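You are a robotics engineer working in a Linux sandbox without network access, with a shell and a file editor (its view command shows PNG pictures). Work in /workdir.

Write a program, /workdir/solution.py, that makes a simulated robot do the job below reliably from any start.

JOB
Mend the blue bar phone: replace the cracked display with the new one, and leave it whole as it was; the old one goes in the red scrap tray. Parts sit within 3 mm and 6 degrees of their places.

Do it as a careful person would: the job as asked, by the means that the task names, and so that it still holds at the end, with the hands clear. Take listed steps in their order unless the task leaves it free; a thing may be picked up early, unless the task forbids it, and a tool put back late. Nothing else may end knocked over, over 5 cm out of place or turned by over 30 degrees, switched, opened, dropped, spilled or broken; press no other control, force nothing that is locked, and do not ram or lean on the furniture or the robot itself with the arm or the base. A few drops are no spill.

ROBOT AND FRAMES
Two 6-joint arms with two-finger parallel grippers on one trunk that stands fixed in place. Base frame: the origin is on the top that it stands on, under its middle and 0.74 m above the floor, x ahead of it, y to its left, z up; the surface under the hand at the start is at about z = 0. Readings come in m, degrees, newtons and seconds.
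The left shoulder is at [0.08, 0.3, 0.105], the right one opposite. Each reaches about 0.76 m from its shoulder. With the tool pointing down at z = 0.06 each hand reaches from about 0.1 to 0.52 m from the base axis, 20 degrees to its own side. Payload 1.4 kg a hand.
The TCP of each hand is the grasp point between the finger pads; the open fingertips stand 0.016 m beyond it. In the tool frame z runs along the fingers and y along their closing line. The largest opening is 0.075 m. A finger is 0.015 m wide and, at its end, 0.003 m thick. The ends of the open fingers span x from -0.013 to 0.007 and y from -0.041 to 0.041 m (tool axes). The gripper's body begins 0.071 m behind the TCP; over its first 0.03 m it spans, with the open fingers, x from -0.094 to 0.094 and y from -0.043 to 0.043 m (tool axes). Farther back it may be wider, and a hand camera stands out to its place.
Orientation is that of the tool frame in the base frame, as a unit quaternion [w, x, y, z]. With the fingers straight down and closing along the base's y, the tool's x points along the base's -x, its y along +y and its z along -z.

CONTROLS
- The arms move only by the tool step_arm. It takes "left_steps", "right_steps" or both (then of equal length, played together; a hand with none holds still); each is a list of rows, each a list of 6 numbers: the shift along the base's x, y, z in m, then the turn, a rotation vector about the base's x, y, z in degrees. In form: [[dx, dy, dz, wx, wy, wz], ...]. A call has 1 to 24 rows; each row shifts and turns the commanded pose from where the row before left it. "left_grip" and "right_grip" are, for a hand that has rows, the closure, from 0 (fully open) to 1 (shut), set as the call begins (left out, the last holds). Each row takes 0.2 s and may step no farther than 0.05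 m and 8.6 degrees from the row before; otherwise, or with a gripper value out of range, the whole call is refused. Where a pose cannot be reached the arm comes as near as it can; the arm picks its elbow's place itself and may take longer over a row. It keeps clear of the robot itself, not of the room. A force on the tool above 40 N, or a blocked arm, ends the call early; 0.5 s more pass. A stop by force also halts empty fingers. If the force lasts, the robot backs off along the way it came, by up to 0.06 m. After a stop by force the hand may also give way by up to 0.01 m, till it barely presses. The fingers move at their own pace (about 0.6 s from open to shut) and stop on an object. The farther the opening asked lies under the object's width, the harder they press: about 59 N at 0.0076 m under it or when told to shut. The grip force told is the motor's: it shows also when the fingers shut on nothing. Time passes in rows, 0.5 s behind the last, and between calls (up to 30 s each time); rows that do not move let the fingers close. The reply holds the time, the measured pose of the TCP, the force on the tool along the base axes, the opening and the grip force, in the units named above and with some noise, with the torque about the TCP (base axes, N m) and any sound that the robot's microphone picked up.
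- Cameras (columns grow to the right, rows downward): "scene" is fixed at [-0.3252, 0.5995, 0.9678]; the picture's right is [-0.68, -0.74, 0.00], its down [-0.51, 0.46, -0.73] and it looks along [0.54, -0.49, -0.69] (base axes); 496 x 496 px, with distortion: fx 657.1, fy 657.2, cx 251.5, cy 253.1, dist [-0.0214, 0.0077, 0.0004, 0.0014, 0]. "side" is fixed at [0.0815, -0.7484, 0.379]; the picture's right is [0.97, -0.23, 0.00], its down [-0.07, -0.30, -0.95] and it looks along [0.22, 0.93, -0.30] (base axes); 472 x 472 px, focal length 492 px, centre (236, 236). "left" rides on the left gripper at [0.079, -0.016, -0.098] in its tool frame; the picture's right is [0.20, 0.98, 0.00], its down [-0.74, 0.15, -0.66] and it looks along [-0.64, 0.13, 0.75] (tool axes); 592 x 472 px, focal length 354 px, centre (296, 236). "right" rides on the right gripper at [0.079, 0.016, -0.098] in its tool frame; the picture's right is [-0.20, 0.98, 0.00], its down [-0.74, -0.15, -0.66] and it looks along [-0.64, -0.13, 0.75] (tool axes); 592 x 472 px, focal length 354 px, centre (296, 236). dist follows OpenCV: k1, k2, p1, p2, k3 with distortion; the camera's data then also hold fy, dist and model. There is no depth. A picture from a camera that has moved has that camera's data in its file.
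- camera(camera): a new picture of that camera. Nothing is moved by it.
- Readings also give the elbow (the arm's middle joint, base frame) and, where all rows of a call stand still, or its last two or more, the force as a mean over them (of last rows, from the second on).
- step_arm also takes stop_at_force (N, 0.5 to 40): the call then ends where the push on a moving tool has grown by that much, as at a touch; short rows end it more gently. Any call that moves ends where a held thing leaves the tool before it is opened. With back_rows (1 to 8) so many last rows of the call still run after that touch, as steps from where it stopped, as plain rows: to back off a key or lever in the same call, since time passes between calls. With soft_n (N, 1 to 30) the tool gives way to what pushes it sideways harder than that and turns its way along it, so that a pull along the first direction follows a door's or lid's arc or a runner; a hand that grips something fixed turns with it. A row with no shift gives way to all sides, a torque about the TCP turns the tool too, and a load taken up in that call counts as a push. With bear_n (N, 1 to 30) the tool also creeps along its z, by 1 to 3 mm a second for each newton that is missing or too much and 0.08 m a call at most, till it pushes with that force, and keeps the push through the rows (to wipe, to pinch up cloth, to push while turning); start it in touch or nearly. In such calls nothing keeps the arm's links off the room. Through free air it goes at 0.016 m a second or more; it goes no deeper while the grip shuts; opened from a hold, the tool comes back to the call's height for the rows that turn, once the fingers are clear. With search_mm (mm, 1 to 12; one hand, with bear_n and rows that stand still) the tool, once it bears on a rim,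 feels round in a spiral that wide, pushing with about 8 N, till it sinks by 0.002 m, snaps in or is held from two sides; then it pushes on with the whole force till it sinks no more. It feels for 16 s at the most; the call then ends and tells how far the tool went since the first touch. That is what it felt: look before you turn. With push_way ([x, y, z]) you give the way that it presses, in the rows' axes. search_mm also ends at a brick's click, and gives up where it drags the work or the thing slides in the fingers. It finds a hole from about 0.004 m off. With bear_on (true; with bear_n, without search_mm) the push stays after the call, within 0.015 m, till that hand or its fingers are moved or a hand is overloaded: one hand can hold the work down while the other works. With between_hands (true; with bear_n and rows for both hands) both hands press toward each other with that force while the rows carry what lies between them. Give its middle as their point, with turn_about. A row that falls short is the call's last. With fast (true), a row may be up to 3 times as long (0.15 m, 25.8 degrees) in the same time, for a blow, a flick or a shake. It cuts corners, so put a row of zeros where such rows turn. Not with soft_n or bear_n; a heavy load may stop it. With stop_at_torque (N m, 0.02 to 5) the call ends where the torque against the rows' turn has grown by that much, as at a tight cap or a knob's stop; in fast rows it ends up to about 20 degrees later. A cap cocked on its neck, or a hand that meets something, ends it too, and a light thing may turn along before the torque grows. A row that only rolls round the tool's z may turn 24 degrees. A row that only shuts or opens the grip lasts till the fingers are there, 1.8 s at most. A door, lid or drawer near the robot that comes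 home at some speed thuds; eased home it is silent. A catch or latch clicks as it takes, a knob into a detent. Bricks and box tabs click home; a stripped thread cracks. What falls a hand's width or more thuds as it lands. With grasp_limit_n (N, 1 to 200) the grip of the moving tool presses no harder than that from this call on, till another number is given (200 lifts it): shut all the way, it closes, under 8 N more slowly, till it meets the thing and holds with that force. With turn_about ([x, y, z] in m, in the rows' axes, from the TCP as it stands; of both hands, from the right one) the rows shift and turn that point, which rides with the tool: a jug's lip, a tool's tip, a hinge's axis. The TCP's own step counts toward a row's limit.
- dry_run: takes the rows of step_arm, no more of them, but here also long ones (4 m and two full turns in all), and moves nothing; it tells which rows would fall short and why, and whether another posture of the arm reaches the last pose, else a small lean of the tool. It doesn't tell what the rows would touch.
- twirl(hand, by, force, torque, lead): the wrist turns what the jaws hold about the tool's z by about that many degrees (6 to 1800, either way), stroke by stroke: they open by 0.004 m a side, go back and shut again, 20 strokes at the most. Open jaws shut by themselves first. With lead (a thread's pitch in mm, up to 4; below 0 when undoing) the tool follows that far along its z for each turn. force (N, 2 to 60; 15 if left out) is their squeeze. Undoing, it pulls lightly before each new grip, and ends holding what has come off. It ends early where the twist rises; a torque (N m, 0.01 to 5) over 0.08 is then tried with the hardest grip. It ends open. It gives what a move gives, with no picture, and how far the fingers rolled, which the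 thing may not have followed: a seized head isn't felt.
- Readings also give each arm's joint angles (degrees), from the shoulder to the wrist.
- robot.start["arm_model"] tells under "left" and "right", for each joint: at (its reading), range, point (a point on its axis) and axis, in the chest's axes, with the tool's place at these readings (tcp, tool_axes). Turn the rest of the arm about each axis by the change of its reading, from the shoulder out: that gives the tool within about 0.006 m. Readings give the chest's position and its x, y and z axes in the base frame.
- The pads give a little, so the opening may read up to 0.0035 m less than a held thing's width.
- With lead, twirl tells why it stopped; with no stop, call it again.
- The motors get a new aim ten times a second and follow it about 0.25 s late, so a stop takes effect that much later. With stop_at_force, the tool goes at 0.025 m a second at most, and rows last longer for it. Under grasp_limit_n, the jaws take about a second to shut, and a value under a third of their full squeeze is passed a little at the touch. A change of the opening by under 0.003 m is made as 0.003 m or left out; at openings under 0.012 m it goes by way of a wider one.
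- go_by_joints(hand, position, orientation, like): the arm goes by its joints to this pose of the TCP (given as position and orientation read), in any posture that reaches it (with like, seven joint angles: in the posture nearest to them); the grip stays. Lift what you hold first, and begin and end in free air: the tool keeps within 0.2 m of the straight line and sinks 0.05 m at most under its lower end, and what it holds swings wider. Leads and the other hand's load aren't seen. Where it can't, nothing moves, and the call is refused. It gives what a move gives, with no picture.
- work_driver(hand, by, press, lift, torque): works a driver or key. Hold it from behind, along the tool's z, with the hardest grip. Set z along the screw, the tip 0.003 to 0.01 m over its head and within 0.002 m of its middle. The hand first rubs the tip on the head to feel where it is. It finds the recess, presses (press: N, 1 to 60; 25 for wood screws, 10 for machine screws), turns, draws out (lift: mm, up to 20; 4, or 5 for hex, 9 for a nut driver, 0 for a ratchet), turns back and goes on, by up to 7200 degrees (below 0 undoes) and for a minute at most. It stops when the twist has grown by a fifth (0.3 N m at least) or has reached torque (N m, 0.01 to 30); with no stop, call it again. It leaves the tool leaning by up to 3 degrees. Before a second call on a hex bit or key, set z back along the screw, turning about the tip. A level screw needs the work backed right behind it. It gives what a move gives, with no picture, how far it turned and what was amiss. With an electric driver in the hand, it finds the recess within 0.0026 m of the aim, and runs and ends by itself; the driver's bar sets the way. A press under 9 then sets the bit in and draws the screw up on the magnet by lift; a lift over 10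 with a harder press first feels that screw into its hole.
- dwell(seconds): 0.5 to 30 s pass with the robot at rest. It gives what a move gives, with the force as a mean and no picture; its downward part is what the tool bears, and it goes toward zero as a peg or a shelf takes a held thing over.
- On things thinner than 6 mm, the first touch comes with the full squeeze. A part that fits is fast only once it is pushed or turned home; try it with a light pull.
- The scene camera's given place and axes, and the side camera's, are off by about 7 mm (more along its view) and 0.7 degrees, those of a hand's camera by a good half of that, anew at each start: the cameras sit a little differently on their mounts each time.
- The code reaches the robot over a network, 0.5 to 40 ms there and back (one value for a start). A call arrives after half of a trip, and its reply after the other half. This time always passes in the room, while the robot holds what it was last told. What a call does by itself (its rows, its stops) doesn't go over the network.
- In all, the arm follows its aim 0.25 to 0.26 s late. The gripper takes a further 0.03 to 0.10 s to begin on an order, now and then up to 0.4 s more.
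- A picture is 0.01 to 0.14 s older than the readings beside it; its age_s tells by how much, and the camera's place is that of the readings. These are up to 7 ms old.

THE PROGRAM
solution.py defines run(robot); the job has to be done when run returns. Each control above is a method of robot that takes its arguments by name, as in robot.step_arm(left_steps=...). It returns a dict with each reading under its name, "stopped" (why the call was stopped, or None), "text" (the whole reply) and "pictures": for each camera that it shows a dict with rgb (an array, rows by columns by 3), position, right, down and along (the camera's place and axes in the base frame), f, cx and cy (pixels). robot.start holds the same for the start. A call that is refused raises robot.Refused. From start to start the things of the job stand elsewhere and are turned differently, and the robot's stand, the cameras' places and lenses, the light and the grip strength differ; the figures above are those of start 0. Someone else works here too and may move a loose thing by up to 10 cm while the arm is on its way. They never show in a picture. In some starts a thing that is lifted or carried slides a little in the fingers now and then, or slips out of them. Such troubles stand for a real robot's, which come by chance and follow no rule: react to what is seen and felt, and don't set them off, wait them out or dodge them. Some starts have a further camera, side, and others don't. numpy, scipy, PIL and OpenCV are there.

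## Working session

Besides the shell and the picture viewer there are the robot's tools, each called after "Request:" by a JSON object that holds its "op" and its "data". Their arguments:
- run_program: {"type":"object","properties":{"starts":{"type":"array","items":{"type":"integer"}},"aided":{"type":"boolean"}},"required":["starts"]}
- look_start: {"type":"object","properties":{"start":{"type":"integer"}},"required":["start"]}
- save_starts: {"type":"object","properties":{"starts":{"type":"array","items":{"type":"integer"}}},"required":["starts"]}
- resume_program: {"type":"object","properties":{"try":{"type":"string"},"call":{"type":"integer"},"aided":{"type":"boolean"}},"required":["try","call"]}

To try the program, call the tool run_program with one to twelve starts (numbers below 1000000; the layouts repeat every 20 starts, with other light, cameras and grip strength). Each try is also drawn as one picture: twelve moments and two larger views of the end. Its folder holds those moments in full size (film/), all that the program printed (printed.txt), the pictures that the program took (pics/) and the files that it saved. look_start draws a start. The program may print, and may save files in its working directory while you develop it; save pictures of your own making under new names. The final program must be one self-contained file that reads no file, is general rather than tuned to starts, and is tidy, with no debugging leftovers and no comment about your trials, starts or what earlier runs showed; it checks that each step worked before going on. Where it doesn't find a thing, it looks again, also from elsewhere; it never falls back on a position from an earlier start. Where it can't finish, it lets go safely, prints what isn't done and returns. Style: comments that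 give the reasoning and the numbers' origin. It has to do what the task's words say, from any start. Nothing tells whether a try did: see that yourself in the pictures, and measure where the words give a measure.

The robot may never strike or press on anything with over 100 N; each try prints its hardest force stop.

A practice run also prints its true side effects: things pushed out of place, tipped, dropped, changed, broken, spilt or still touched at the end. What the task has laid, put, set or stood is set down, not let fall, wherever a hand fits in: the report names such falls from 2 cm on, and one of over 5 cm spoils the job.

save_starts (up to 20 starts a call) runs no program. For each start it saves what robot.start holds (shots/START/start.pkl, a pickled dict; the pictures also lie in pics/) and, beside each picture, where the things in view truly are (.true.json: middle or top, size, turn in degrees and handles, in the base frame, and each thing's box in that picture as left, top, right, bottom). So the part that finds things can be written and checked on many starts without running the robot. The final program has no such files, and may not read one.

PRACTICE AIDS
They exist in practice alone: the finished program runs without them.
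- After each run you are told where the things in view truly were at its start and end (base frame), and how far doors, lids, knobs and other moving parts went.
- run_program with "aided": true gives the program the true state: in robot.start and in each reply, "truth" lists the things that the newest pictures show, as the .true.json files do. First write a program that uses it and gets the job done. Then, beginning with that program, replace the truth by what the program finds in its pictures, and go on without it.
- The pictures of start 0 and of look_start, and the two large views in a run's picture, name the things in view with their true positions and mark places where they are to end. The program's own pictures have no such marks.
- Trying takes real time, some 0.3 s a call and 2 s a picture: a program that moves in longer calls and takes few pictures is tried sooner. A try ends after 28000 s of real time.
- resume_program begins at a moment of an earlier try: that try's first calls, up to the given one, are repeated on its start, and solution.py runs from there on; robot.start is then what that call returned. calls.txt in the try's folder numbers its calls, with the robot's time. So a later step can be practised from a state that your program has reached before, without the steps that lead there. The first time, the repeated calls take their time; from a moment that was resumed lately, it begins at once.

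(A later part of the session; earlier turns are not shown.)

```bash
cd /workdir/dev; cat src/c_vision.py src/d_arm.py
```

```text
# ---------------------------------------------------------------- pictures

FEW = 20                    # fewer edge points than this could match anything


def camera_pose(data):
    T = pose(*np.multiply(data['position'], 1000))
    T[:3, :3] = Rotation.from_matrix(np.transpose([data['right'], data['down'], data['along']])).as_matrix()
    return T


class Picture:
    """A picture with the pose of its camera. Edge sets are arrays of rows (point, tangent, contrast)."""

    def __init__(self, data, camera, arm=None):
        self.camera, self.arm = camera, arm
        self.doubt = np.repeat([5, 2.5] if arm else [7, .7], 3)     # how far off the camera's pose may be
        self.rgb = cv2.GaussianBlur(data['rgb'].astype(np.float32), (0, 0), .7)
        self.focal = np.array([data['f'], data.get('fy', data['f'])])
        self.centre = np.array([data['cx'], data['cy']])
        self.mask = np.zeros(self.rgb.shape[:2], np.uint8)

    def project(self, points):
        P = apply(inv(self.camera), points)
        return P[..., :2] / np.maximum(P[..., 2:], 1) * self.focal + self.centre

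    def sample(self, pixels):
        return cv2.remap(self.rgb, pixels.astype(np.float32), None, cv2.INTER_CUBIC, borderMode=cv2.BORDER_REPLICATE)

    def shows(self, pixels):
        inside = ((pixels > 3) & (pixels < np.subtract(self.mask.shape[::-1], 4))).all(-1)
        index = np.where(inside[..., None], pixels, 0).round().astype(int)
        return inside & (self.mask[index[..., 1], index[..., 0]] == 0)

    def visible(self, rows, T, screens):
        """Those rows whose points, given in the frame of T, are in the picture and behind no screen (model, pose)."""
        rows = rows[self.shows(self.project(apply(T, rows[:, :3])))]
        for model, X in screens:
            rows = rows[~model.hides(apply(inv(X) @ T, rows[:, :3]), apply(inv(X), self.camera[:3, 3]))]
        return rows

    def bears_out(self, model, T, screens):
        """Whether the patches of a model at T look as they should, as far as they are in view."""
        patches = [(self.visible(points, T, [*screens, (model, T)]), test) for points, test in model.patches]
        return all(len(points) < FEW or test(self.sample(self.project(apply(T, points))[None])[0])
                   for points, test in patches)

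    def in_view(self, parts, T, screens):
        """The edges of parts (model, pose on T) that this picture should show, in the frame of T."""
        eye, edges = self.camera[:3, 3], []
        for model, local in parts:
            facing = (unit(apply(inv(T @ local), eye) - model.points) * model.normals).sum(1)
            keep = np.select([model.side == NEAR, model.side == FAR], [facing > .15, facing < -.02], True)
            edges.append(np.c_[apply(local, model.points), model.tangents @ local[:3, :3].T, model.contrast][keep])
        return self.visible(np.concatenate(edges), T, screens)

    def trace(self, edges, T, reach):
        """Look across each edge, reach pixels to both sides, for the best step of the expected contrast.

        Returns where it lies, the direction across it, and a weight that is 0 where there is none.
        """
        pixels = self.project(apply(T, edges[:, :3]))
        along = unit(self.project(apply(T, edges[:, :3] + .1 * edges[:, 3:6])) - pixels)
        across = np.c_[-along[:, 1], along[:, 0]]
        s = np.arange(-reach - 1.5, reach + 1.6, .5)
        lines = pixels[:, None] + s[:, None] * across[:, None]
        profile = sum(self.sample(lines + k * along[:, None]) for k in (-1, 0, 1)) / 3
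        step, mean, s = profile[:, :-4] - profile[:, 4:], (profile[:, :-4] + profile[:, 4:]) / 2, s[3:-3]
        # Steps count relative to the brightness (kept off zero), so that light and colour cast do not matter.
        level, contrast = mean.mean(2) + 25, edges[:, None, 6:]
        size = np.where(contrast.any(2), (step / (mean + 15) * contrast).sum(2) * level, norm(step, axis=2) / 3 ** .5)
        before, here, after, strength = size[:, :-2], size[:, 1:-1], size[:, 2:], (size / level)[:, 1:-1]
        peak = (here >= before) & (here > after) & (strength > .035)        # above the grain
        merit = peak * np.sqrt(np.clip(strength, 0, .3)) * np.exp(-(s / reach) ** 2)
        best = np.arange(len(edges)), merit.argmax(1)
        a, b, c = before[best], here[best], after[best]
        shift = s[best[1]] + .5 * np.clip((a - c) / (2 * (a - 2 * b + c) - 1e-9), -.5, .5)
        return pixels + shift[:, None] * across, across, peak[best] * np.clip(strength[best] / .15, 0, 1)

    def fit(self, edges, prior, spread, start=None, reaches=(7, 5, 4, 3, 2.5, 2, 2), least=0):
        """Move a pose until its edges lie on those of the picture; spread is the covariance of the prior pose.

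        Returns the pose and the share of the edges (or of least, if they are fewer) that were found within a pixel.
        """
        T, firmness = prior if start is None else start, inv(spread)
        if len(edges) < FEW:
            return T, 0.
        for reach in reaches:
            found, across, weight = self.trace(edges, T, reach)
            for _ in range(3):
                C = inv(self.camera) @ T
                P = apply(C, edges[:, :3])
                miss = ((self.project(apply(T, edges[:, :3])) - found) * across).sum(1)
                slope = across * self.focal / P[:, 2:]
                slope = np.c_[slope, -(slope * P[:, :2]).sum(1) / P[:, 2]] @ C[:3, :3]
                J = np.c_[slope, np.radians(np.cross(edges[:, :3], slope))]
                # Wrong matches fade out, ever more strictly as the reach shrinks.
                w = weight / (1 + (miss / (.22 * reach)) ** 2) ** 2 / (.3 * reach) ** 2
                T = T @ twist(-np.linalg.solve(J.T * w @ J + firmness, J.T * w @ miss + firmness @ offset(T, prior)))
        return T, np.sum((weight > 0) & (abs(miss) < 1)) / max(len(edges), least)

    def from_above(self, middle, cells, cell):
        """The level plane through middle, seen from above: the points, where they lie in the picture, and the
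        change of the logarithmic colours from cell to cell along x and y."""
        points = grid(middle, cells, cell)
        pixels = self.project(points)
        colours = cv2.GaussianBlur(np.log(np.maximum(self.sample(pixels), 0) + 20), (0, 0), .6)
        return points, pixels, np.gradient(colours, axis=(0, 1))

    def likely_poses(self, edges, tint, T, radius, span):
        """The poses, shifted level from T by up to radius and turned by up to span degrees, at which the edges best
        match the picture: their directions are correlated with those in the view from above, at each turn."""
        if len(edges) < FEW:
            return []
        cell, half = 1.5, norm(edges[:, :2], axis=1).max()
        middle = np.r_[T[:2, 3], np.median(apply(T, edges[:, :3])[:, 2])]
        cells = fft.next_fast_len(int(2 * (radius + half) / cell))
        points, pixels, (dx, dy) = self.from_above(middle, cells, cell)
        # Doubling the angle makes both senses of an edge alike; dividing by the strength makes faint ones count.
        tensor = np.dstack([(dx * dy).mean(2) * 2, (dx * dx - dy * dy).mean(2), (dx * dx + dy * dy).mean(2)])
        tensor = cv2.GaussianBlur(tensor, (0, 0), 1)
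        field = -(tensor[..., 1] + 1j * tensor[..., 0]) / (tensor[..., 2] + .03 ** 2) * self.shows(pixels)
        if tint:
            field *= cv2.dilate(tint(self.sample(pixels)).astype(np.uint8), np.ones((5, 5)))
        spectrum, eye = fft.fft2(field.astype(np.complex64)), self.camera[:3, 3]
        best, turns = np.zeros((cells, cells), np.float32), np.zeros((cells, cells))
        for yaw in np.linspace(-span, span, 1 + 2 * round(np.radians(span) * half / 4)):    # 4 mm at the corners
            X, template = plus(T, [0, 0, 0, 0, 0, yaw]), np.zeros((cells, cells), np.complex64)
            rays = apply(X, edges[:, :3]) - eye
            places = eye + rays * (middle[2] - eye[2]) / rays[:, 2:] - middle       # where they appear on the plane
            index = (places[:, :2] / cell).round().astype(int) % cells
            np.add.at(template, tuple(index.T), (edges[:, 3:6] @ X[:3, :3].T @ [1, 1j, 0]) ** 2)
            match = fft.ifft2(spectrum * fft.fft2(template).conj()).real / len(edges)
            turns[match > best] = yaw
            best = np.maximum(best, match)
        peaks = best == cv2.dilate(best, np.ones((15, 15) if radius > 60 else (3, 3)))
        best *= peaks & (norm(points - middle, axis=2) < radius)
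        order = np.unravel_index(np.argsort(-best, axis=None)[:4], best.shape)
        return [plus(T, [*points[i, j] - middle, 0, 0, turns[i, j]]) for i, j in zip(*order) if best[i, j] > .1]


# ---------------------------------------------------------------- the arms

DOWN = pose(pitch=180)      # fingers down, closing along y, the camera behind them and looking ahead
TIP = 16                    # the fingertips stand this far beyond the TCP
WIDE = 75                   # the largest opening
# The outline of a finger as its camera sees it: tool frame, y counted outward from the gripping face.
FINGER = np.array([[5, 7.63, -10.56], [5.6, 2.47, 15.98], [4.58, 0, 16.09], [-5.55, 0, 15.93], [-23.92, 0, -4.1]])
FINGER_SOLID = np.linspace(*([(x, y, z) for x in (back, 5.6) for y in (0, thickness)]
                             for back, thickness, z in ((-5.6, 3, 16), (-24, 6.4, -4))), 5).reshape(-1, 3)
FINGER_ROOT = np.array([[-50, 0, -45], [-20, 30, -70], [12, 60, -50], [12, 42, -42]])
BODY = np.array([(x, y, -71) for x in np.linspace(-94, 94, 11) for y in (-43, 0, 43)]
                + [(115, y, -98) for y in (-35, 0, 35)])        # the gripper's underside, and its camera
BODY_ROW = 420              # from this row of a hand's picture on, the gripper's body is in the way


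class Arm:
    """One arm with its hand and camera. `pose` is where the tool truly is, as far as the pictures have shown."""

    def __init__(self, robot, side):
        self.robot, self.side, self.sign = robot, side, 1 if side == 'left' else -1
        self.take(robot.start)
        self.command = self.read.copy()
        self.error = np.zeros(6)                            # the true pose less the reading
        self.mount, self.calibrated = inv(self.read) @ camera_pose(robot.start['pictures'][side]), False
        self.load, self.sounds = 0, ''                      # the width of what is held; what has been heard
        model, chest = robot.start['arm_model'][side], np.multiply(robot.start['chest position'], 1000)
        real = np.any(model['axis'], axis=1)                # the list of seven has one joint that is not there
        self.axes, self.pivots = unit(np.array(model['axis'])[real]), np.array(model['point'])[real] * 1000 + chest
        self.angles, self.ranges = np.array(model['at'])[real], np.array(model['range'])[real]
        self.tool = pose(*(np.multiply(model['tcp'], 1000) + chest))
        self.tool[:3, :3] = np.transpose(model['tool_axes'])
        self.foot = pose(*self.pivots[0][:2])

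    @property
    def pose(self):
        return plus(self.read, self.error)

    @property
    def lag(self):
        """How far the tool has stayed above its command."""
        return self.read[2, 3] - self.command[2, 3]

    @property
    def strayed(self):
        """How far the tool is from its command."""
        return norm(self.read[:3, 3] - self.command[:3, 3])

    @property
    def emptied(self):
        """Whether the fingers have lost what they held."""
        return self.width < self.load - 3

    def take(self, reply):
        self.read = pose(*np.multiply(reply[self.side + '_position'], 1000))
        self.read[:3, :3] = Rotation.from_quat(np.roll(reply[self.side + '_orientation'], -1)).as_matrix()
        self.force = np.array(reply[self.side + '_contact_force'])
        self.width, self.squeeze = reply[self.side + '_grip_width'] * 1000, reply[self.side + '_grip_force']

    def heading(self, T):
        """The bearing of a tool pose from the arm's foot, and how far the wrist is rolled from that bearing."""
        out = bearing(T[:3, 3] - self.foot[:3, 3])
        return out, wrap(bearing(T[:3, 1]) - 90 - out)

    def slack(self, T):
        """Degrees that the joints have left to their limits at this tool pose; below 0 if it is out of reach."""
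        T = plus(T, -self.error)
        out, roll = self.heading(T)
        q = np.array([-self.sign * out, 20, 90, 70, 90, self.sign * roll])      # elbow up; the arms are mirror images
        for _ in range(12):
            X, axes, pivots = np.eye(4), [], []
            for axis, pivot, angle in zip(self.axes, self.pivots, q - self.angles):
                axes.append(X[:3, :3] @ axis)
                pivots.append(apply(X, pivot))
                turn = twist(np.r_[0, 0, 0, axis * angle])
                turn[:3, 3] = pivot - apply(turn, pivot)
                X = X @ turn
            X = X @ self.tool
            miss = minus(T, X)
            if abs(miss).max() < .3:
                return min((q - self.ranges[:, 0]).min(), (self.ranges[:, 1] - q).min())
            J = np.c_[np.radians(np.cross(axes, X[:3, 3] - pivots)), axes]
            q = q + np.clip(np.linalg.solve(J @ J.T + 1e-3 * np.eye(6), J @ miss), -25, 25)
        return -1

    def strain(self, T):
        """A cost for holding the tool so: a wrist rolled far, and an arm stretched or folded, are less sure."""
        return (self.heading(T)[1] / 90) ** 2 + ((apart(T, self.foot) - 280) / 150) ** 2

    def drawn_in(self, T, distance):
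        return pose(*unit(self.foot[:2, 3] - T[:2, 3]) * distance) @ T

    def eased(self, T):
        """This pose, or if it is out of reach the nearest one toward the foot that is not."""
        return next((X for X in (self.drawn_in(T, d) for d in range(0, 120, 10)) if self.slack(X) > 1), T)

    def rows(self, poses):
        """The steps from the command through these poses in the robot's units, and the command after them."""
        rows, command = [], self.command
        for T in poses:
            row = minus(T, command).round(1)                # as the robot rounds it, so the command stays known
            command = plus(command, row)
            rows.append((row / [1000, 1000, 1000, 1, 1, 1]).tolist())
        return {self.side + '_steps': rows}, command

    def play(self, poses, **options):
        """Lead the command through these poses, 0.2 s each. False if the arm could not reach one of them."""
        reached = True
        while len(poses):
            rows, self.command = self.rows(poses[:24])
            reply, poses = self.robot.step_arm(**rows, **options), poses[24:]
            self.take(reply)
            self.sounds += ' '.join(line for line in reply['text'].splitlines() if line.startswith('heard'))
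            if reply['stopped'] or 'short by' in reply['text']:
                self.command, reached, poses = self.read.copy(), False, []      # the robot goes on from where it is
            if reply['stopped'] or self.emptied:
                raise Mishap(f"the {self.side} arm: {reply['stopped'] or 'the fingers are empty'}")
        return reached

    def line(self, A, B, pace):
        """Poses from A to B, at most pace mm and 8 degrees apart, over which the wrist rolls evenly."""
        (out, roll), (end_out, end_roll) = self.heading(A), self.heading(B)
        rest = minus(plus(B, [0, 0, 0, 0, 0, out + roll - end_out - end_roll]), A)
        turning = abs(end_roll - roll) + norm(rest[3:]) + .42 * norm(rest[:2])      # degrees a mm, close to the foot
        count = int(max(norm(rest[:3]) / pace, turning / 8)) + 1
        poses = [(t, plus(A, rest * t)) for t in np.arange(1, count + 1) / count]
        return [plus(T, [0, 0, 0, 0, 0, self.heading(T)[0] - out + t * (end_roll - roll)]) for t, T in poses]

    def move(self, *stops, pace=25):
        """Go through these tool poses. False if one of them is out of reach."""
        poses = [self.command]
        for T in stops:
            poses += self.line(poses[-1], plus(T, -self.error), pace)
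        return self.play(poses[1:] + poses[-1:])

    def lift(self, rise, pace):
        """Move the command up or down, wherever the arm itself has got to."""
        return self.move(pose(z=rise) @ plus(self.command, self.error), pace=pace)

    def nudge(self, T, sink=None):
        """Add to the command what the tool still lacks to be at T; with sink, go down by that whatever T's height."""
        miss = np.clip(minus(T, self.pose), -3, 3)
        if sink:
            miss[2] = -sink
        if not self.play([plus(self.command, miss)]):
            raise Mishap(f'the {self.side} arm is at the end of its reach')

    def settle(self, T, aside, above):
        """Friction leaves the tool up to 2.5 mm from its command; nudges take up that slack without overshooting.
        Three times that much means that the tool is blocked."""
        for _ in range(8):
            if (abs(minus(T, self.pose)) > [aside, aside, above, .8, .8, .6]).any() and self.strayed < 7.5:
                self.nudge(T)

    def relax(self):
        """Bring the command to where the tool is, so that it neither presses nor creeps on."""
        self.move(self.pose, pace=8)

    def touch_down(self, T, step):
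        """Go straight down toward T in steps, until the tool stays behind by more than friction explains."""
        stalls = 0
        while stalls < 2 and self.lag < 12:
            if self.pose[2, 3] < T[2, 3] - 15:
                raise Mishap('nothing was touched')
            height = self.read[2, 3]
            self.nudge(T, step)
            stalls = stalls + 1 if self.lag > 3 and height - self.read[2, 3] < step / 3 else 0

    def grip(self, opening, force=200):
        self.load = 0
        self.play([self.command] * 5, grasp_limit_n=force, **{self.side + '_grip': 1 - min(opening / WIDE, 1)})

    def fingers(self, shape, opening=None):
        return [(shape + [0, (opening or self.width) / 2, 0]) * [1, side, 1] for side in (1, -1)]

    def photo(self):
        """A new picture of the hand's camera, with the gripper masked out."""
        picture = Picture(self.robot.camera(camera=self.side)['pictures'][self.side], self.pose @ self.mount, self)
        for finger in self.fingers(np.r_[FINGER, FINGER_ROOT]):
            cv2.fillPoly(picture.mask, [picture.project(apply(self.pose, finger)).round().astype(np.int32)], 1)
        picture.mask[BODY_ROW:] = 1
        picture.mask = cv2.dilate(picture.mask, np.ones((7, 7), np.uint8))
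        return picture

    def calibrate(self, pictures):
        """Find where the camera truly sits on the hand from the outline of the fingers, and correct the pictures.

        In the mean of pictures from several places the background is blurred and the fingers are not.
        """
        lens = self.robot.start['pictures'][self.side]
        mean = Picture(dict(lens, rgb=np.mean([picture.rgb for picture in pictures], 0)), self.mount)
        edges = np.array([(*point, *unit(b - a) * side, *DARK)
                          for side, finger in zip((1, -1), self.fingers(FINGER)) for a, b in zip(finger, finger[1:])
                          for point in np.linspace(a, b, int(norm(b - a) / 1.5) + 2)[1:-1]])
        spread = np.diag([4, 4, 5, .2, .2, .2]) ** 2        # a turn of the camera looks just like a shift
        shifts = itertools.product(range(-9, 10, 3), range(-9, 10, 3), range(-12, 13, 6))
        seen, score = max((mean.fit(edges, pose(), spread, pose(*self.mount[:3, :3] @ shift)) for shift in shifts),
                          key=lambda fit: fit[1])
        if score > .8:                                      # a fit to only one finger scores under 0.7
            correction = inv(self.mount) @ inv(seen) @ self.mount
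            self.mount, self.calibrated = self.mount @ correction, True
            for picture in pictures:
                picture.camera = picture.camera @ correction
```

```bash
cd /workdir/dev; cat src/e_bench.py
```

```text
# ---------------------------------------------------------------- where the things are

# How far a thing may be from where it is thought to be: standard deviations along and about its own axes.
FIXED = np.zeros(6)
LEVEL = np.array([12, 12, 0, 0, 0, 10])     # it lies flat
ASKEW = np.array([10, 10, 8, 8, 8, 10])     # it may lie on something
HELD = np.array([2, 2, 2, 3, 3, 3])
SURE, LIKELY = .95, .65                     # shares of a thing's edges that have to be found

# Hand poses (x, y, z, yaw, pitch; mirrored for the right hand) from which the cameras cover all that the arms reach.
# They keep close to the robot, because nothing is known yet of what stands farther out.
TOURS = [[(190, 400, 145, 100, 0), (210, 380, 205, 45, -20), (240, 220, 175, 30, -10), (240, 120, 175, -10, -10),
          (240, 160, 205, -75, -20), (210, 130, 145, -135, 0), (210, 300, 145, -75, -10)],
         [(210, 380, 175, 60, -10), (240, 380, 205, 30, -20), (240, 300, 175, 60, -20), (180, 160, 145, 0, 0),
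          (240, 220, 205, -45, -20), (240, 100, 205, -75, -20), (240, 300, 145, -75, -10)]]
PARKED = (190, 400, 145, 35, 0)
LANE = 215                  # at this x the gripper, which spans 103 mm all round, is clear of trunk and leaflets
ELBOW_ROOM = 195            # nearer to its own foot, a low hand meets the arm with its camera (by dry_run)
CRUISE = 90                 # an empty hand travels with its fingertips well above all that lies on the table
ROBOT = [(disc(0, 0, 104), 0, 88), (disc(0, 0, 44), 88, 999)] + [(disc(60, y, 90), 0, 150) for y in (-300, 300)]
MAP = np.array([250, 50, 0]), 300, 3        # middle, cells and cell size of the map of the table

Sighting = namedtuple('Sighting', 'score seen true freedom picture')


class Thing:
    """Something on the bench. It rides on its base: the table, another thing, or the arm that holds it."""

    def __init__(self, name, model, turns=(0,)):
        self.name, self.model, self.turns = name, model, turns      # turns at which it could be mistaken
        self.base, self.local, self.freedom, self.lost = None, pose(), LEVEL, True

    @property
    def pose(self):
        return self.base.pose @ self.local if self.base else self.local

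    @property
    def stack(self):
        """This thing, the one that it rides on, and so on."""
        return [self] + getattr(self.base, 'stack', [])

    def put(self, base, T, freedom):
        self.base, self.local, self.freedom, self.lost = base, inv(base.pose) @ T, freedom, False


class Part(Thing):
    """A part of the phone.

    home, seat: what it belongs on, and its pose there; hover: from this height over the seat it may meet something;
    fit: how far aside and above the seat its corners may seem to be when it is in; snaps: whether it is pressed home;
    pinch: the point between the fingertips when it is held; force: of that grip.
    """

    def __init__(self, name, model, turns, home, seat, hover, fit, snaps, pinch, force):
        super().__init__(name, model, turns)
        self.home, self.seat, self.hover, self.fit, self.snaps = home, seat, hover, np.array(fit), snaps
        self.pinch, self.force = np.array(pinch, float), force

    @property
    def target(self):
        return self.home.pose @ self.seat

    @property
    def misfit(self):
        """How far aside, and how far above or below, its corners are from their places in the seat."""
        corners = np.array([(x, y, 0) for x in (-.5, .5) for y in (-.5, .5)]) * [*self.model.box[2:4], 0]
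        miss = abs(apply(inv(self.target) @ self.pose, corners) - corners)
        return np.array([miss[:, :2].max(), miss[:, 2].max()])

    def footprint(self, margin):
        """Points that fill its underside and a margin round it."""
        x, y, length, width, radius = self.model.box
        return patch((x, y, length + 2 * margin, width + 2 * margin, radius + margin), 0, 3)

    def width(self, grasp):
        """Its width between the fingers, with the tool at the pose grasp in its own frame."""
        return self.model.box[2 + int(abs(grasp[1, 1]) > .7)]


class Bench:
    """The arms and the things, and how the things are found."""

    def __init__(self, robot):
        self.robot, self.arms = robot, [Arm(robot, 'right'), Arm(robot, 'left')]
        self.out = set(self.arms)                           # the arms that are not parked
        self.table, self.phone, self.tray = Thing('table', None), Thing('phone', HOLDER, (0, 180)), Thing('tray', TRAY)
        self.table.lost = False
        # The fingertips have to stay above the rims of the seats, and above the housing under frame and cover. The
        # frame is held beside its window, where fingers that lose it do not sweep the keys off.
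        self.old, self.new = (Part(name, model, (0, 90, 180, 270), self.phone, pose(24, 0, 16.3), 2, (.9, 1.8), False,
                                   (0, 0, 3), 22)
                              for name, model in (('cracked display', CRACKED), ('new display', WHOLE)))
        self.frame = Part('frame', FRAME, (0, 180), self.phone, pose(z=16.3), 6, (2, 3.5), True, (22, 0, 2.3), 45)
        self.cover = Part('cover', COVER, (0, 180), self.phone, pose(z=16.1), 7, (2, 3.5), True, (0, 0, 4.5), 45)
        self.pieces = [Part(name, model, (0,), self.frame, pose(x, 0, 6.5), 1.5, (.55, 2.5), False, (0, 0, 2), 15)
                       for name, model, x in (('keypad', KEYPAD, -36), ('call key strip', CALL_KEYS, -6),
                                              ('earpiece', EARPIECE, 52.1))]
        self.parts = [self.old, self.new, self.frame, self.cover, *self.pieces]
        self.things = [self.phone, self.tray, *self.parts]
        for part in self.parts:
            if part is not self.new:
                part.put(part.home, part.target, FIXED)
        # Until a picture shows it bare, the table counts as cluttered.
        self.clutter, self.evidence = np.full((2, MAP[1], MAP[1]), 1e-3)

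    @property
    def held(self):
        return next((part for part in self.parts if part.base in self.arms), None)

    def others(self, thing):
        """The models and poses of the things whose places are known, but for this one and what rides on it."""
        return [(other.model, other.pose) for other in self.things
                if thing not in other.stack and not any(below.lost for below in other.stack)]

    def gap(self, points, thing=None):
        """How near these points come, sideways, to the robot and to the things but this one."""
        gaps = []
        for solids, T in [(ROBOT, pose())] + [(model.solids, T) for model, T in self.others(thing)]:
            local = apply(inv(T), points)
            gaps += [outside_solid(solid, local)[local[:, 2] < solid[2]].min(initial=99) for solid in solids]
        return min(gaps)

    def headroom(self, points, thing):
        """How high these points are above the table and the things but this one."""
        heights = [points[:, 2].min()]
        for model, T in self.others(thing):
            local = apply(inv(T), points)
            heights += [local[outside_solid(solid, local) < 0, 2].min(initial=999) - solid[2] for solid in model.solids]
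        return min(heights)

    # ------------------------------------------------------------ seeing

    def edges(self, picture, thing, T, doubtful=True):
        """The edges that the picture should show of a thing at T and of the parts on it, with or without those that
        are not known to be in their seats."""
        parts, screens = [], self.others(thing)
        for rider in (other for other in self.things if thing in other.stack):
            local = inv(thing.pose) @ rider.pose
            screens.append((rider.model, T @ local))
            if doubtful or all(link.freedom is FIXED for link in rider.stack[:rider.stack.index(thing)]):
                parts.append((rider.model, local))
        return picture.in_view(parts, T, screens)

    def sighting(self, picture, thing, guess, freedom, start=None):
        """Fit a thing to a picture from a guess at its pose.

        Where it is seen differs from the guess partly because the thing is elsewhere, and partly because the camera
        is. The difference is shared out between them by their covariances, as in a Kalman filter.
        """
        R, lever = guess[:3, :3].T, guess[:3, 3] - picture.camera[:3, 3]
        J = np.block([[R, R @ np.radians(np.cross(np.eye(3), lever)).T], [0 * R, R]])
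        own = np.diag((freedom * thing.model.trust) ** 2)
        spread = own + (freedom is not HELD) * (J * picture.doubt ** 2) @ J.T
        start = guess if start is None else start
        least = min(len(thing.model.points) / 3.5, 150)     # a glimpse of one side proves nothing
        seen, score = picture.fit(self.edges(picture, thing, start), guess, spread, start, least=least)
        if score > .4:                                      # other edges may be in view from where the fit has got to
            seen, score = picture.fit(self.edges(picture, thing, seen, False), guess, spread, seen, (4, 3, 2, 2), least)
            score *= picture.bears_out(thing.model, seen, self.others(thing))
        step = offset(seen, guess)
        pull = np.linalg.solve(spread, step)
        if thing.freedom is ASKEW and thing.turns[1:] and abs(offset(seen, thing.pose)[5]) > 90:
            score -= .1                                     # a short fall hardly turns a thing round
        return Sighting(score - max(0, step @ pull - 6) / 200, seen, guess @ twist(own @ pull), freedom, picture)

    def anywhere(self, picture, thing, middle, radius):
        """Sightings of what looks like a thing, turned any way, within radius of middle. The phone is told by its
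        cover. What has fallen is sought at the heights of tray, holder and phone as well."""
        model, rise = (COVER, self.cover.seat[2, 3]) if thing is self.phone else (thing.model, 0)
        for z, freedom in [(0, LEVEL)] + [(z, ASKEW) for z in (5, 13, 21) if thing.freedom is ASKEW]:
            start = pose(*middle[:2], z + rise, bearing(thing.pose[:3, 0]))
            for T in picture.likely_poses(model.face, model.tint, start, radius, 180 if thing.turns[1:] else 90):
                yield max((self.sighting(picture, thing, at_height(T, z) @ pose(yaw=turn), freedom)
                           for turn in thing.turns), key=lambda sighting: sighting.score)

    def nearby(self, picture, thing, radius):
        """Sightings of a thing: where it should be, then as far off as the hand may err or a held part slide."""
        T, freedom = thing.pose, thing.freedom
        yield self.sighting(picture, thing, T, freedom)
        edges, heights = self.edges(picture, thing, T), (0, -3, 3) if freedom is HELD else (0, -5, 5)
        for guesses in zip(*(picture.likely_poses(edges, thing.model.tint, pose(z=z) @ T, 40, 12) for z in heights)):
            for guess in guesses:
                yield self.sighting(picture, thing, guess, freedom)
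        if radius:
            yield from self.anywhere(picture, thing, T[:3, 3], radius)

    def see(self, picture, thing, radius=0):
        """Find a thing in a picture just taken, and correct its pose and the hand's. True if it is there.

        With a radius it may also have been moved by that much.
        """
        def best_of(sightings, best=None):
            merit = lambda sighting: sighting.score - .05 * (sighting.freedom is ASKEW)
            while not (best and best.score > SURE) and (sighting := next(sightings, None)):
                best = max(best or sighting, sighting, key=merit)
            return best

        first = best_of(self.nearby(picture, thing, radius))
        # A fit can catch on an edge beside the right one; small kicks along and about each axis free it.
        kicks = np.kron([[1], [-1]], np.diag([2, 2, 3, 4, 4, 3]))
        best = best_of((self.sighting(picture, thing, first.true, first.freedom, first.seen @ twist(kick))
                        for kick in kicks), first)
        if best.score < LIKELY:
            return False
        if thing.freedom is not FIXED:
            level = at_height(best.true, thing.pose[2, 3] * (thing.freedom is LEVEL))
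            thing.put(thing.base, level if best.freedom is LEVEL else best.true, best.freedom)
        correction, arm = thing.pose @ inv(best.seen), picture.arm
        arm.error, picture.camera = minus(correction @ arm.pose, arm.read), correction @ picture.camera
        if thing is self.phone or thing is self.frame:      # these are landmarks for what lies on or beside them
            picture.doubt = picture.doubt / 10
        return True

    def note(self, picture):
        """Enter into the map where a picture shows edges on the table; a near view outweighs the far ones."""
        points, pixels, slopes = picture.from_above(*MAP)
        edges = np.clip((norm(slopes, axis=(0, 3)) - .06) / .1, 0, 1)
        weight = picture.shows(pixels) * (300 / norm(points - picture.camera[:3, 3], axis=2)) ** 4 / picture.doubt[0]
        self.clutter += weight * edges
        self.evidence += weight

    # ------------------------------------------------------------ getting about

    def reaches(self, arm, *goals):
        """Whether the robot itself finds that the tool can get to these poses, which lie close together. An arm that
        has yet to be parked does not count as in the way."""
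        stops = self.way(arm, at_height(arm.pose, CRUISE), at_height(goals[0], CRUISE))
        stops = [arm.eased(T) for T in stops[::len(stops) // 12 + 1]] + list(goals)
        verdict = self.robot.dry_run(**arm.rows([plus(T, -arm.error) for T in stops])[0])['text']
        return 'fall short' not in verdict or 'other arm' in verdict and bool(self.out - {arm})

    def travel(self, arm, goal):
        """Go to a tool pose, or with a part in the hand to a place above it, with the other arm parked."""
        for other in self.out - {arm}:
            self.park(other)
        self.out.add(arm)
        self.route(arm, goal)

    def route(self, arm, goal):
        if arm.squeeze > 8 and not self.held:               # a step broke off with the fingers shut, maybe on something
            arm.grip(arm.width + 10)
        for _ in range(3):
            if self.held:
                stops = self.skim(arm, self.held, self.way(arm, arm.pose, goal))
            else:
                stops = self.way(arm, *(at_height(T, max(CRUISE, T[2, 3])) for T in (arm.pose, goal)))
            stops = [arm.eased(T) for T in stops] + [goal] * (not self.held)
            arm.move(*stops, pace=10 if self.held is self.frame else 25)    # its pieces lie loose
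            if arm.strayed > 6:     # more than friction explains: the robot cuts steps by a little without a word
                arm.command = arm.read.copy()
            if norm(minus(arm.pose, stops[-1])) < 10:
                return
            # It has come up against a limit or against itself; toward the middle of its reach it is free again.
            arm.move(pose(z=8) @ arm.drawn_in(arm.pose, np.clip(apart(arm.pose, arm.foot) - 280, -25, 25)))
        raise Mishap(f'the {arm.side} arm fell short')

    @staticmethod
    def way(arm, start, goal):
        """Stops from start to goal. What is tall stands at the back of the table, so the hand draws back before it
        goes sideways or turns."""
        def in_lane(T, x):
            x = max(x, arm.foot[0, 3] + np.sqrt(max(0, ELBOW_ROOM ** 2 - (T[1, 3] - arm.foot[1, 3]) ** 2)))
            X = pose(x - T[0, 3]) @ T
            return plus(X, [0, 0, 0, 0, 0, arm.heading(X)[0] - arm.heading(T)[0]])      # with the wrist as it was

        turn = abs(sum(arm.heading(start)) - sum(arm.heading(goal)))
        if apart(start, goal) < 70 and turn < 35:
            return [start, goal]
        far = abs(start[1, 3] - goal[1, 3]) > 130 or turn > 35
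        x = LANE if far else max(LANE, min(start[0, 3], goal[0, 3]))
        first, last = in_lane(start, x), in_lane(goal, x)
        return [start, first, *(in_lane(T, x) for T in arm.line(first, last, 50)), goal]

    def skim(self, arm, part, stops):
        """The same way, but just high enough for the part to pass over everything, so that it comes to no harm
        should it slip. The hand errs by 3 mm where it last took its bearings, and the more the farther it goes."""
        way = stops[:1] + [T for A, B in zip(stops, stops[1:]) for T in arm.line(A, B, 25)]
        points = apply(part.local, part.footprint(20))
        heights = np.array([T[2, 3] - self.headroom(apply(T, points), part) + 6 + apart(T, way[0]) / 35 for T in way])
        along = np.cumsum([0] + [apart(A, B) for A, B in zip(way, way[1:])])
        return [at_height(T, max(heights - abs(along - s))) for T, s in zip(way, along)]       # slopes of 1 in 1

    @staticmethod
    def stance(arm, x, y, z, yaw, pitch):
        return pose(x, arm.sign * y, z, arm.sign * yaw, pitch) @ DOWN

    def park(self, arm):
        self.route(arm, self.stance(arm, *PARKED))
        self.out.discard(arm)

    # ------------------------------------------------------------ searching

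    def tour(self, views):
        """Pictures of the whole table, from both hands and from the fixed camera."""
        pictures = []
        for arm in self.arms:
            if arm in self.out:
                self.park(arm)
        for arm in self.arms:
            arm.grip(WIDE)
            arm.error, own = np.zeros(6), []
            self.out.add(arm)
            for view in views:
                arm.move(self.stance(arm, *view))
                own.append(arm.photo())
            if not arm.calibrated:
                arm.calibrate(own)
            self.park(arm)
            pictures += own
        scene = self.robot.camera(camera='scene')['pictures']['scene']
        return pictures + [Picture(scene, camera_pose(scene))]

    def overviews(self, T, steep=False):
        """Arms and tool poses from which to see a place, from different sides, the easiest first.

        A steep view is near, and has the place at the edge of the picture where the camera looks almost straight down.
        """
        options = []
        backs = (-36,) if steep else (40, 80, 120, 160, 200)
        for arm, yaw, back in itertools.product(self.arms, range(-180, 180, 20), backs):
            view = pose(*T[:2, 3], T[2, 3] + 48 if steep else 135, yaw) @ pose(-back) @ DOWN
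            beyond = apply(view, BODY)[:, 0].max() - T[0, 3]            # toward the leaflets
            if (steep or view[0, 3] < max(240, T[0, 3] - 140)) and apart(view, arm.foot) > 150:
                cost = beyond / 40 if steep else abs(back - 110) / 60
                options.append((cost + arm.strain(view) + .3 * (arm not in self.out), arm, yaw, view))
        used = []
        for _, arm, yaw, view in sorted(options, key=lambda option: option[0]):
            if all(abs(wrap(yaw - other)) > 30 for other in used) and self.gap(apply(view, BODY)) > 20 \
                    and arm.slack(view) > 3 and self.reaches(arm, view):
                used.append(yaw)
                yield arm, view

    def pictures_of(self, T, count, steep=False):
        """Go and take pictures of a place, from up to so many sides."""
        for arm, view in itertools.islice(self.overviews(T, steep), count):
            self.travel(arm, view)
            if arm.width < WIDE - 3:
                arm.grip(WIDE)
            yield arm.photo()

    def spot(self, picture, thing, radius):
        """Like see, but with the hand's bearings taken first from the landmark near by, if there is one. A fallen
        thing may hide much of that, so both are looked at again once it is known what hides what."""
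        for reach in (radius, 0)[:1 + (thing.freedom is ASKEW)]:
            for landmark in (self.phone, self.frame):
                known = landmark.freedom is not ASKEW and not landmark.lost and thing not in landmark.stack
                if known and apart(thing.pose, landmark.pose) < 90 and self.see(picture, landmark):
                    break
            if not self.see(picture, thing, reach):
                return False
            if thing.freedom is ASKEW:
                self.bed(thing, picture.camera[:3, 3])
        return True

    def bed(self, part, eye):
        """Make use of what a part may lie on. A small one lies where the line of sight comes down on something, give
        or take the rims on the frame, which are 1 mm high. With nothing under it, a part lies level on the table."""
        if part.model.small:
            ray, points = (part.pose[:3, 3] - eye) / (eye[2] - part.pose[2, 3]), part.footprint(-1)
            poses = (pose(*ray * drop) @ part.pose for drop in itertools.count(-6, .25))
            part.put(part.base, next(T for T in poses if self.headroom(apply(T, points), part) < .7), ASKEW)
        if self.headroom(apply(at_height(part.pose, 99), part.footprint(2)), part) > 96:
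            part.put(self.table, pose(*part.pose[:2, 3], 0, bearing(part.pose[:3, 0])), LEVEL)

    def inspect(self, thing, T, radius, views):
        """Look for a thing near T, from up to so many sides. True if it is found."""
        thing.local = T
        for picture in self.pictures_of(T, views):
            if self.spot(picture, thing, radius):
                self.note(picture)
                return True
        return False

    def identify(self, pictures, thing):
        """Take the place on which the most pictures agree, and make sure by a closer look.

        The leaflet shows the parts as well, but it stands upright, so its pictures seem to lie elsewhere in each view.
        """
        found = []
        for picture in pictures:
            ahead = picture.camera[:3, 3] + 230 * unit(picture.camera[:3, 2] * [1, 1, 0])
            found += self.anywhere(picture, thing, *((ahead, 250) if picture.arm else (MAP[0], 450)))
        found = [sighting for sighting in found if sighting.score > .5]
        for _ in range(3):
            if not found:
                return
            groups = [[other for other in found if apart(one.true, other.true) < 35] for one in found]
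            group = max(groups, key=lambda group: sum((sighting.score - .5) ** 2 for sighting in group))
            found = [sighting for sighting in found if not any(sighting is member for member in group)]
            best = max(group, key=lambda sighting: sighting.score)
            steps = [minus(sighting.true, best.true) for sighting in group]
            thing.put(self.table, plus(best.true, np.mean([s for s in steps if abs(s[5]) < 20], 0)), best.freedom)
            if thing is self.phone:
                thing.freedom = FIXED                       # from now on everything is reckoned from it
            if self.inspect(thing, thing.pose, 0 if thing is self.phone else 45, 2):
                return
            thing.freedom, thing.lost = LEVEL, True

    def search(self, *things):
        """Search the whole table, and if need be again from other places."""
        pictures = []
        for views in TOURS:
            pictures += self.tour(views)
            for thing in things:
                if thing.lost:
                    self.identify(pictures, thing)
            missing = ([thing.name for thing in things if thing.lost]
                       + [arm.side + ' fingers' for arm in self.arms if not arm.calibrated])
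            if not missing:
                return pictures
        raise Failure('could not make out the ' + ' or the '.join(missing))
```

```bash
cd /workdir/dev; cat src/f_job.py
```

```text
# ---------------------------------------------------------------- the job

ROOM = 10                   # the fingers open this much wider than the part


@dataclass(eq=False)
class Hold:
    """A way to hold a part: the tool's pose in the part's frame, and how much room to leave for the hand's error."""
    cost: float
    arm: Arm
    grasp: np.ndarray
    spare: float = 7


@dataclass(eq=False)
class Place:
    """A pose that a part may have, and what it then rests on."""
    cost: float
    support: Thing
    pose: np.ndarray


class Job(Bench):
    """Moves the parts, one step at a time; after each step the next is chosen from where the parts then are."""

    def __init__(self, robot):
        super().__init__(robot)
        self.setbacks = []          # arms and tool poses at which something has gone wrong
        self.falls = []             # where parts have slipped from the fingers

    # ------------------------------------------------------------ planning

    def bare_places(self, part, yaws):
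        """Places on the table where a part can be laid, the best first.

        The frame has the first choice: with its loose pieces it should go the shortest way, and turn the least.
        """
        middle, cells, cell = MAP
        points = grid(middle, cells, cell)
        taken = self.clutter / self.evidence
        boxes = [(solid[0], pose()) for solid in ROBOT] + [(model.box, T) for model, T in self.others(part)]
        if part is self.cover and self.frame.base is self.phone:
            boxes += [(STEEL, place.pose) for place in self.goals(self.frame, self.table)[:1]]
        for box, T in boxes:
            taken[outside(box, apply(inv(T), points)) < 3] = 100
        # No farther out than the phone, where the arms reach well and the leaflets are not in the way.
        way, care = points - self.phone.pose[:3, 3], 3 if part is self.frame else 1
        detour = care * norm(way, axis=2) / 150 + np.maximum(190 - points[..., 0], 0) / 40 + 100 * (way[..., 0] > 12)
        places = []
        for yaw in yaws:
            around = outside(part.model.box, apply(pose(yaw=-yaw), grid(np.zeros(3), 61, cell))) < 14   # for fingers
            cost = cv2.filter2D(taken, -1, around / around.sum()) * 30 + detour
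            best = (cost == cv2.erode(cost, np.ones((13, 13)))) & (cost < 12)
            turn = care * abs(wrap(yaw - bearing(part.pose[:3, 0])))
            places += [Place(c + turn / 90, self.table, pose(*p, yaw)) for c, p in zip(cost[best], points[best])]
        return sorted(places, key=lambda place: place.cost)[:150]

    def goals(self, part, destination):
        """The places that the part may have at its destination."""
        if destination is part.home:
            return [Place(0, destination, part.target)]
        if destination is self.table:
            return self.bare_places(part, bearing(part.pose[:3, 0]) + np.arange(0, 360, 30))
        inside = (pose(x, y, 4, yaw) for x in (0, -12, 12, -22, 22) for y in (0, -10, 10) for yaw in range(0, 360, 30))
        return [Place(abs(T[0, 3]) / 20 + abs(T[1, 3]) / 10, destination, destination.pose @ T) for T in inside
                if outside(BIN_IN, apply(T, part.footprint(0))).max() < -3]     # on the tray's floor, 4 mm thick

    def holds(self, part, askew):
        """The ways to hold a part. Leaning the tool adds reach. What lies askew may have room for the fingers only
        higher up or toward one end."""
        holds, end = [], part.model.box[2] / 5
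        shifts = [(0, 0)] + [(x, z) for x in (0, -end, end) for z in (0, 1.2)][1:] * askew
        for arm, turn, lean, (x, z) in itertools.product(self.arms, range(0, 360, 90), (0, -10, 10, -20, 20), shifts):
            corner = 5 * np.sin(np.radians(abs(lean)))      # the fingertip is 10 mm wide, so a corner dips
            grasp = pose(x, 0, z + corner) @ pose(*part.pinch, turn, lean) @ DOWN @ pose(z=-TIP)
            if part.width(grasp) + ROOM < WIDE and not (x and turn % 180):
                holds.append(Hold((lean / 10) ** 2 + abs(x) / end + z, arm, grasp))
        return holds

    def toll(self, hold, place):
        """The cost of having a part at this place with this hold; infinite if that is plainly out of reach."""
        arm, tool = hold.arm, place.pose @ hold.grasp
        if abs(arm.heading(tool)[1]) > 135 or not 120 < apart(tool, arm.foot) < 550:
            return np.inf
        setbacks = sum(arm is other and apart(tool, X) < 15 and norm(minus(tool, X)) < 15 for other, X in self.setbacks)
        return hold.cost / 2 + place.cost + arm.strain(tool) + 2 * setbacks

    def possible(self, part, hold, place):
        """Whether fingers and gripper have room there, and the arm reaches it."""
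        arm, tool, spare = hold.arm, place.pose @ hold.grasp, hold.spare
        tips = apply(tool, np.concatenate(arm.fingers(FINGER_SOLID, part.width(hold.grasp) + ROOM)))
        tips[:, 2] += 2 * (part.freedom is ASKEW)           # they may be stopped a little short by what lies below
        return (tips[:, 2].min() > 0 and self.gap(tips, part) > spare / 2
                and self.gap(apply(tool, BODY), part) > spare
                and min(arm.slack(tool), arm.slack(pose(z=30) @ tool)) > 1 + spare / 2
                and self.reaches(arm, *(pose(*shift) @ tool for shift in spare * np.r_[np.eye(2), -np.eye(2)])))

    def plan(self, part, destination):
        """How to hold a part and where to take it: to its destination, or if no hold serves well at both ends, to
        a place on the table where it can be taken afresh, by either hand."""
        toll, possible = functools.cache(self.toll), functools.cache(functools.partial(self.possible, part))

        def cheapest(routes):
            """Those routes, lists of (hold, place), that can be taken, by their cost. Checks are made when needed."""
            priced = sorted(((sum(toll(*stop) for stop in route), route) for route in routes), key=lambda r: r[0])
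            return ((cost, route) for cost, route in priced if cost < np.inf and all(possible(*s) for s in route))

        goals, here = self.goals(part, destination), Place(0, part.base, part.pose)
        if part is self.held:
            legs = lambda place, hold=Hold(0, part.base, inv(part.local), 0): [[(hold, place)]]
        else:
            holds = self.holds(part, part.freedom is ASKEW)
            legs = lambda place: [[(hold, here), (hold, place)] for hold in holds]
        best = list(itertools.islice(cheapest(leg for goal in goals for leg in legs(goal)), 1))
        if destination is not self.table and not (best and best[0][0] < 6):
            ends = [route[0] for hold in self.holds(part, False)
                    for _, route in itertools.islice(cheapest([(hold, goal)] for goal in goals), 1)]
            ends = sorted(ends, key=lambda end: toll(*end))[:8]
            stops = [Place(1 + place.cost / 4, self.table, place.pose) for place in self.goals(part, self.table)]
            best += itertools.islice(cheapest(leg + [(end[0], stop), end]
                                              for stop in stops for leg in legs(stop) for end in ends), 1)
        if not best:
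            raise Failure(f'the hands cannot bring the {part.name} to the {destination.name}')
        return next(stop for stop in min(best, key=lambda option: option[0])[1] if stop[1] is not here)

    # ------------------------------------------------------------ handling

    def lookout(self, arm, tool):
        """Above and short of a tool pose, from where the camera sees the place whole."""
        return arm.eased(arm.drawn_in(tool, np.clip(apart(tool, arm.foot) - 170, 0, 30)) @ pose(z=-55))

    def lose(self, thing):
        thing.put(self.table, thing.pose, thing.freedom)
        thing.lost = True

    def must(self, seen, thing):
        if not seen:
            if thing.freedom is LEVEL or thing.freedom is ASKEW:
                self.lose(thing)
            raise Mishap(f'the {thing.name} is not where it was')

    def must_see(self, picture, *things):
        for thing in things:
            self.must(self.see(picture, thing), thing)

    def shake(self, T):
        """Something has fallen or jammed at T, so what lies open and loose in its seat near by has to be checked."""
        for part in self.parts:
            lid = self.cover if part in self.pieces else self.frame
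            if part.base is part.home and not part.snaps and lid.base is not self.phone and apart(part.pose, T) < 130:
                part.freedom = ASKEW

    def pick(self, arm, part, grasp):
        """Steer the fingers round a part, grip it and draw it up."""
        def look(radius=0):
            sought = part.base if part.freedom is FIXED else part
            self.must(self.spot(arm.photo(), sought, radius * (sought is part)), sought)

        planned, width = part.pose, part.width(grasp)
        self.travel(arm, self.lookout(arm, planned @ grasp))
        arm.grip(width + ROOM + 4)
        look(130)
        if norm(minus(part.pose, planned)) > 25:
            raise Mishap(f'the {part.name} has moved')
        arm.move(part.pose @ pose(z=part.model.top + 6) @ grasp, pace=12)
        arm.grip(width + ROOM)
        look()
        arm.move(part.pose @ pose(z=1) @ grasp, pace=6)
        for _ in range(3):
            arm.settle(part.pose @ grasp, 1.1, .45)
            arm.relax()
            look()
            miss = abs(offset(arm.pose, part.pose @ grasp)) / [2, 1.5, .7, 2, 2, 2]
            if miss.max() < 1:
                break
        if miss.max() > 3:
            raise Mishap(f'the fingers cannot get round the {part.name}')
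        arm.grip(0, part.force)
        if abs(arm.width - width + .6) > 1.8:               # the pads give a little
            part.pinch[2] += .5 if arm.width > width else -.5       # they met the rim, or passed over the part
            arm.grip(width + ROOM)
            raise Mishap(f'the fingers missed the {part.name}')
        arm.load, start = arm.width, arm.read
        part.put(arm, part.pose, HELD)
        # A part that is snapped in lets go at 7 to 15 N, and the arm gives about 1.5 mm for each newton.
        arm.lift(11, 4)
        while minus(arm.read, start)[2] < 6:
            if arm.lag < -50:
                self.release(arm, part)
                raise Mishap(f'the {part.name} does not come off')
            arm.lift(5, 3)
        self.must_see(arm.photo(), part)

    def release(self, arm, part):
        """Let go without a jolt, and draw back for a look."""
        arm.move(pose(z=-1) @ arm.pose, pace=4)
        part.put(self.table, part.pose, ASKEW)
        arm.grip(arm.width + 9)
        arm.lift(part.model.top + 10, 6)
        arm.move(self.lookout(arm, pose(z=-part.model.top - 10) @ arm.pose))
        return arm.photo()

    def lay(self, arm, part, support, goal):
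        """Set a part down on the table or in the tray."""
        place = inv(support.pose) @ goal
        self.travel(arm, goal @ inv(part.local))
        picture = arm.photo()
        self.see(picture, part)
        if support is self.tray:
            self.must(self.see(picture, support, 130), support)
            if apart(support.pose @ place, goal) > 25 or abs(minus(support.pose @ place, goal)[5]) > 15:
                raise Mishap('the tray has moved')
            goal = support.pose @ place
        arm.move(pose(z=6) @ goal @ inv(part.local), pace=6)
        arm.touch_down(goal @ inv(part.local), 2)
        if part.pose[2, 3] > goal[2, 3] + 10:
            raise Mishap(f'something is in the way of the {part.name}')
        picture = self.release(arm, part)
        if support is self.tray:
            self.must_see(picture, support)
        part.put(self.table, pose(*part.pose[:2, 3], goal[2, 3], bearing(part.pose[:3, 0])), LEVEL)
        self.must_see(picture, part)

    def insert(self, arm, part):
        """Put a part into its seat. Most have half a millimetre of play and nothing that guides them in, and friction
        bends each descent. So the part is set down lightly, and lifted and aimed afresh until it is seen to be in."""
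        self.travel(arm, part.target @ inv(part.local))
        self.must_see(arm.photo(), part.home, part)
        height = part.hover + 4
        arm.move(pose(z=height) @ part.target @ inv(part.local), pace=6)
        self.must_see(arm.photo(), part.home, part)
        for aside in (0, 0, 0, -.4, .4, 0, -.7, .7, -1, 1):
            tool, arm.sounds = part.target @ pose(y=aside) @ inv(part.local), ''
            arm.settle(pose(z=height) @ tool, .6, 1.5)
            arm.touch_down(tool, 1.3)
            self.must_see(arm.photo(), part.home, part)
            if (part.misfit < part.fit).all():
                break
            arm.move(pose(z=height + 1) @ tool, pace=6)
        else:
            raise Mishap(f'the {part.name} does not go in')
        while part.snaps and 'snap' not in arm.sounds:
            if arm.force[2] > 33 or arm.lag > 55:
                arm.relax()
                self.shake(part.pose)
                raise Mishap(f'the {part.name} does not snap in')
            arm.lift(-4, 2)
        picture = self.release(arm, part)
        part.put(part.home, part.pose, ASKEW)
        if part.snaps:
            self.judge(picture, part)

    def judge(self, picture, part):
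        """Decide whether a part sits in its seat or lies loose. False if the picture does not show."""
        if not (self.see(picture, part.home) and self.see(picture, part)):
            return False
        if (part.misfit < part.fit + [.25, 1]).all():       # it may have slid against the rim, and depth is unsure
            part.put(part.home, part.target, FIXED)
        else:
            part.put(self.table, part.pose, ASKEW)
        return True

    def check(self, part):
        """Judge a part from above; from the side, lying on the rim could not be told from lying a little aside."""
        self.must(any(self.judge(picture, part) for picture in self.pictures_of(part.pose, 3, steep=True)), part)

    # ------------------------------------------------------------ the order of things

    def to_do(self):
        """The parts that are not yet where they next belong, each with that place."""
        def pending(*steps):
            return [(part, place) for part, place in steps
                    if part.base is not place or part.lost or part.freedom is ASKEW]

        def urgency(piece):         # first those that have yet to be looked at, then those whose seats are free
            return piece.base is self.frame or piece.lost, self.headroom(apply(piece.target, piece.footprint(0)), piece)

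        if not self.old.lost and self.old.base is self.table:
            inside = apply(inv(self.tray.pose), self.old.pose[:3, 3])
            if outside(BIN_IN, inside) < -17 and inside[2] < 9:
                self.old.put(self.tray, self.old.pose, FIXED)
        displays = pending((self.old, self.tray), (self.new, self.phone))
        pieces = pending(*((piece, self.frame) for piece in sorted(self.pieces, key=urgency, reverse=True)))
        opening = pending((self.cover, self.table)) if displays or pieces else []
        if displays or pieces and self.frame.base is not self.phone:
            opening += pending((self.frame, self.table))
        return opening + pieces + displays + pending((self.frame, self.phone), (self.cover, self.phone))

    def find(self, thing):
        """Look where it was last, then where something has fallen, then everywhere."""
        places = [thing.pose] + [T for T in self.falls[::-1] if 50 < apart(T, thing.pose) < 200][:1]
        if not any(self.inspect(thing, T, 140, 3) for T in places):
            self.search(thing)

    def advance(self, part, destination):
        """One step toward having the part at its destination: find it, check it, pick it up, or put it down."""
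        held = self.held
        if held and held.base.emptied:                      # it has slipped out, and lies somewhere below
            held.base.load = 0
            held.put(self.table, at_height(held.pose, 0), ASKEW)
            self.falls.append(held.pose)
            self.shake(held.pose)
            return self.lose(held)
        if held and (held is not part or destination.lost):
            part, destination = held, self.table
        for thing in (part, destination):
            if thing.lost:
                return self.find(thing)
        if part.base is part.home and part.freedom is ASKEW:
            return self.check(part)
        hold, place = self.plan(part, destination)
        arm, tool = hold.arm, (place.pose if held else part.pose) @ hold.grasp
        try:
            if not held:
                self.pick(arm, part, hold.grasp)
            elif place.support is part.home:
                self.insert(arm, part)
            else:
                self.lay(arm, part, place.support, place.pose)
        except Mishap:
            if not arm.emptied:                             # a slip is chance; anything else may happen again
                self.setbacks.append((arm, tool))
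            raise

    def mend(self):
        for picture in self.search(self.phone, self.new, self.tray):
            self.note(picture)
        for _ in range(90):                                 # thirteen steps do it if nothing goes wrong
            steps = self.to_do()
            if not steps:
                return
            try:
                self.advance(*steps[0])
            except Mishap as mishap:
                print('again:', mishap)
        raise Failure('too many steps went wrong')

    def set_down(self, anywhere):
        """Lay what is still held on a bare place, or anywhere: straight down from where it is."""
        if self.held and anywhere:
            self.held.base.touch_down(at_height(self.held.base.pose, TIP), 3)
            self.release(self.held.base, self.held)
        elif self.held:
            self.advance(self.held, self.table)

    def withdraw(self):
        """Empty the hands and park them, as far as that can be done."""
        for step, argument in [(self.set_down, False), (self.set_down, True)] + [(self.park, arm) for arm in self.out]:
            try:
                step(argument)
            except (Failure, Mishap, self.robot.Refused) as trouble:
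                print('while withdrawing:', trouble)


def run(robot):
    job = Job(robot)
    try:
        job.mend()
        print('done')
    except (Failure, Mishap, robot.Refused) as trouble:
        print('stopped:', trouble)
        print('not done:', ', '.join(f'{part.name} to {place.name}' for part, place in job.to_do()))
    finally:
        job.withdraw()
```

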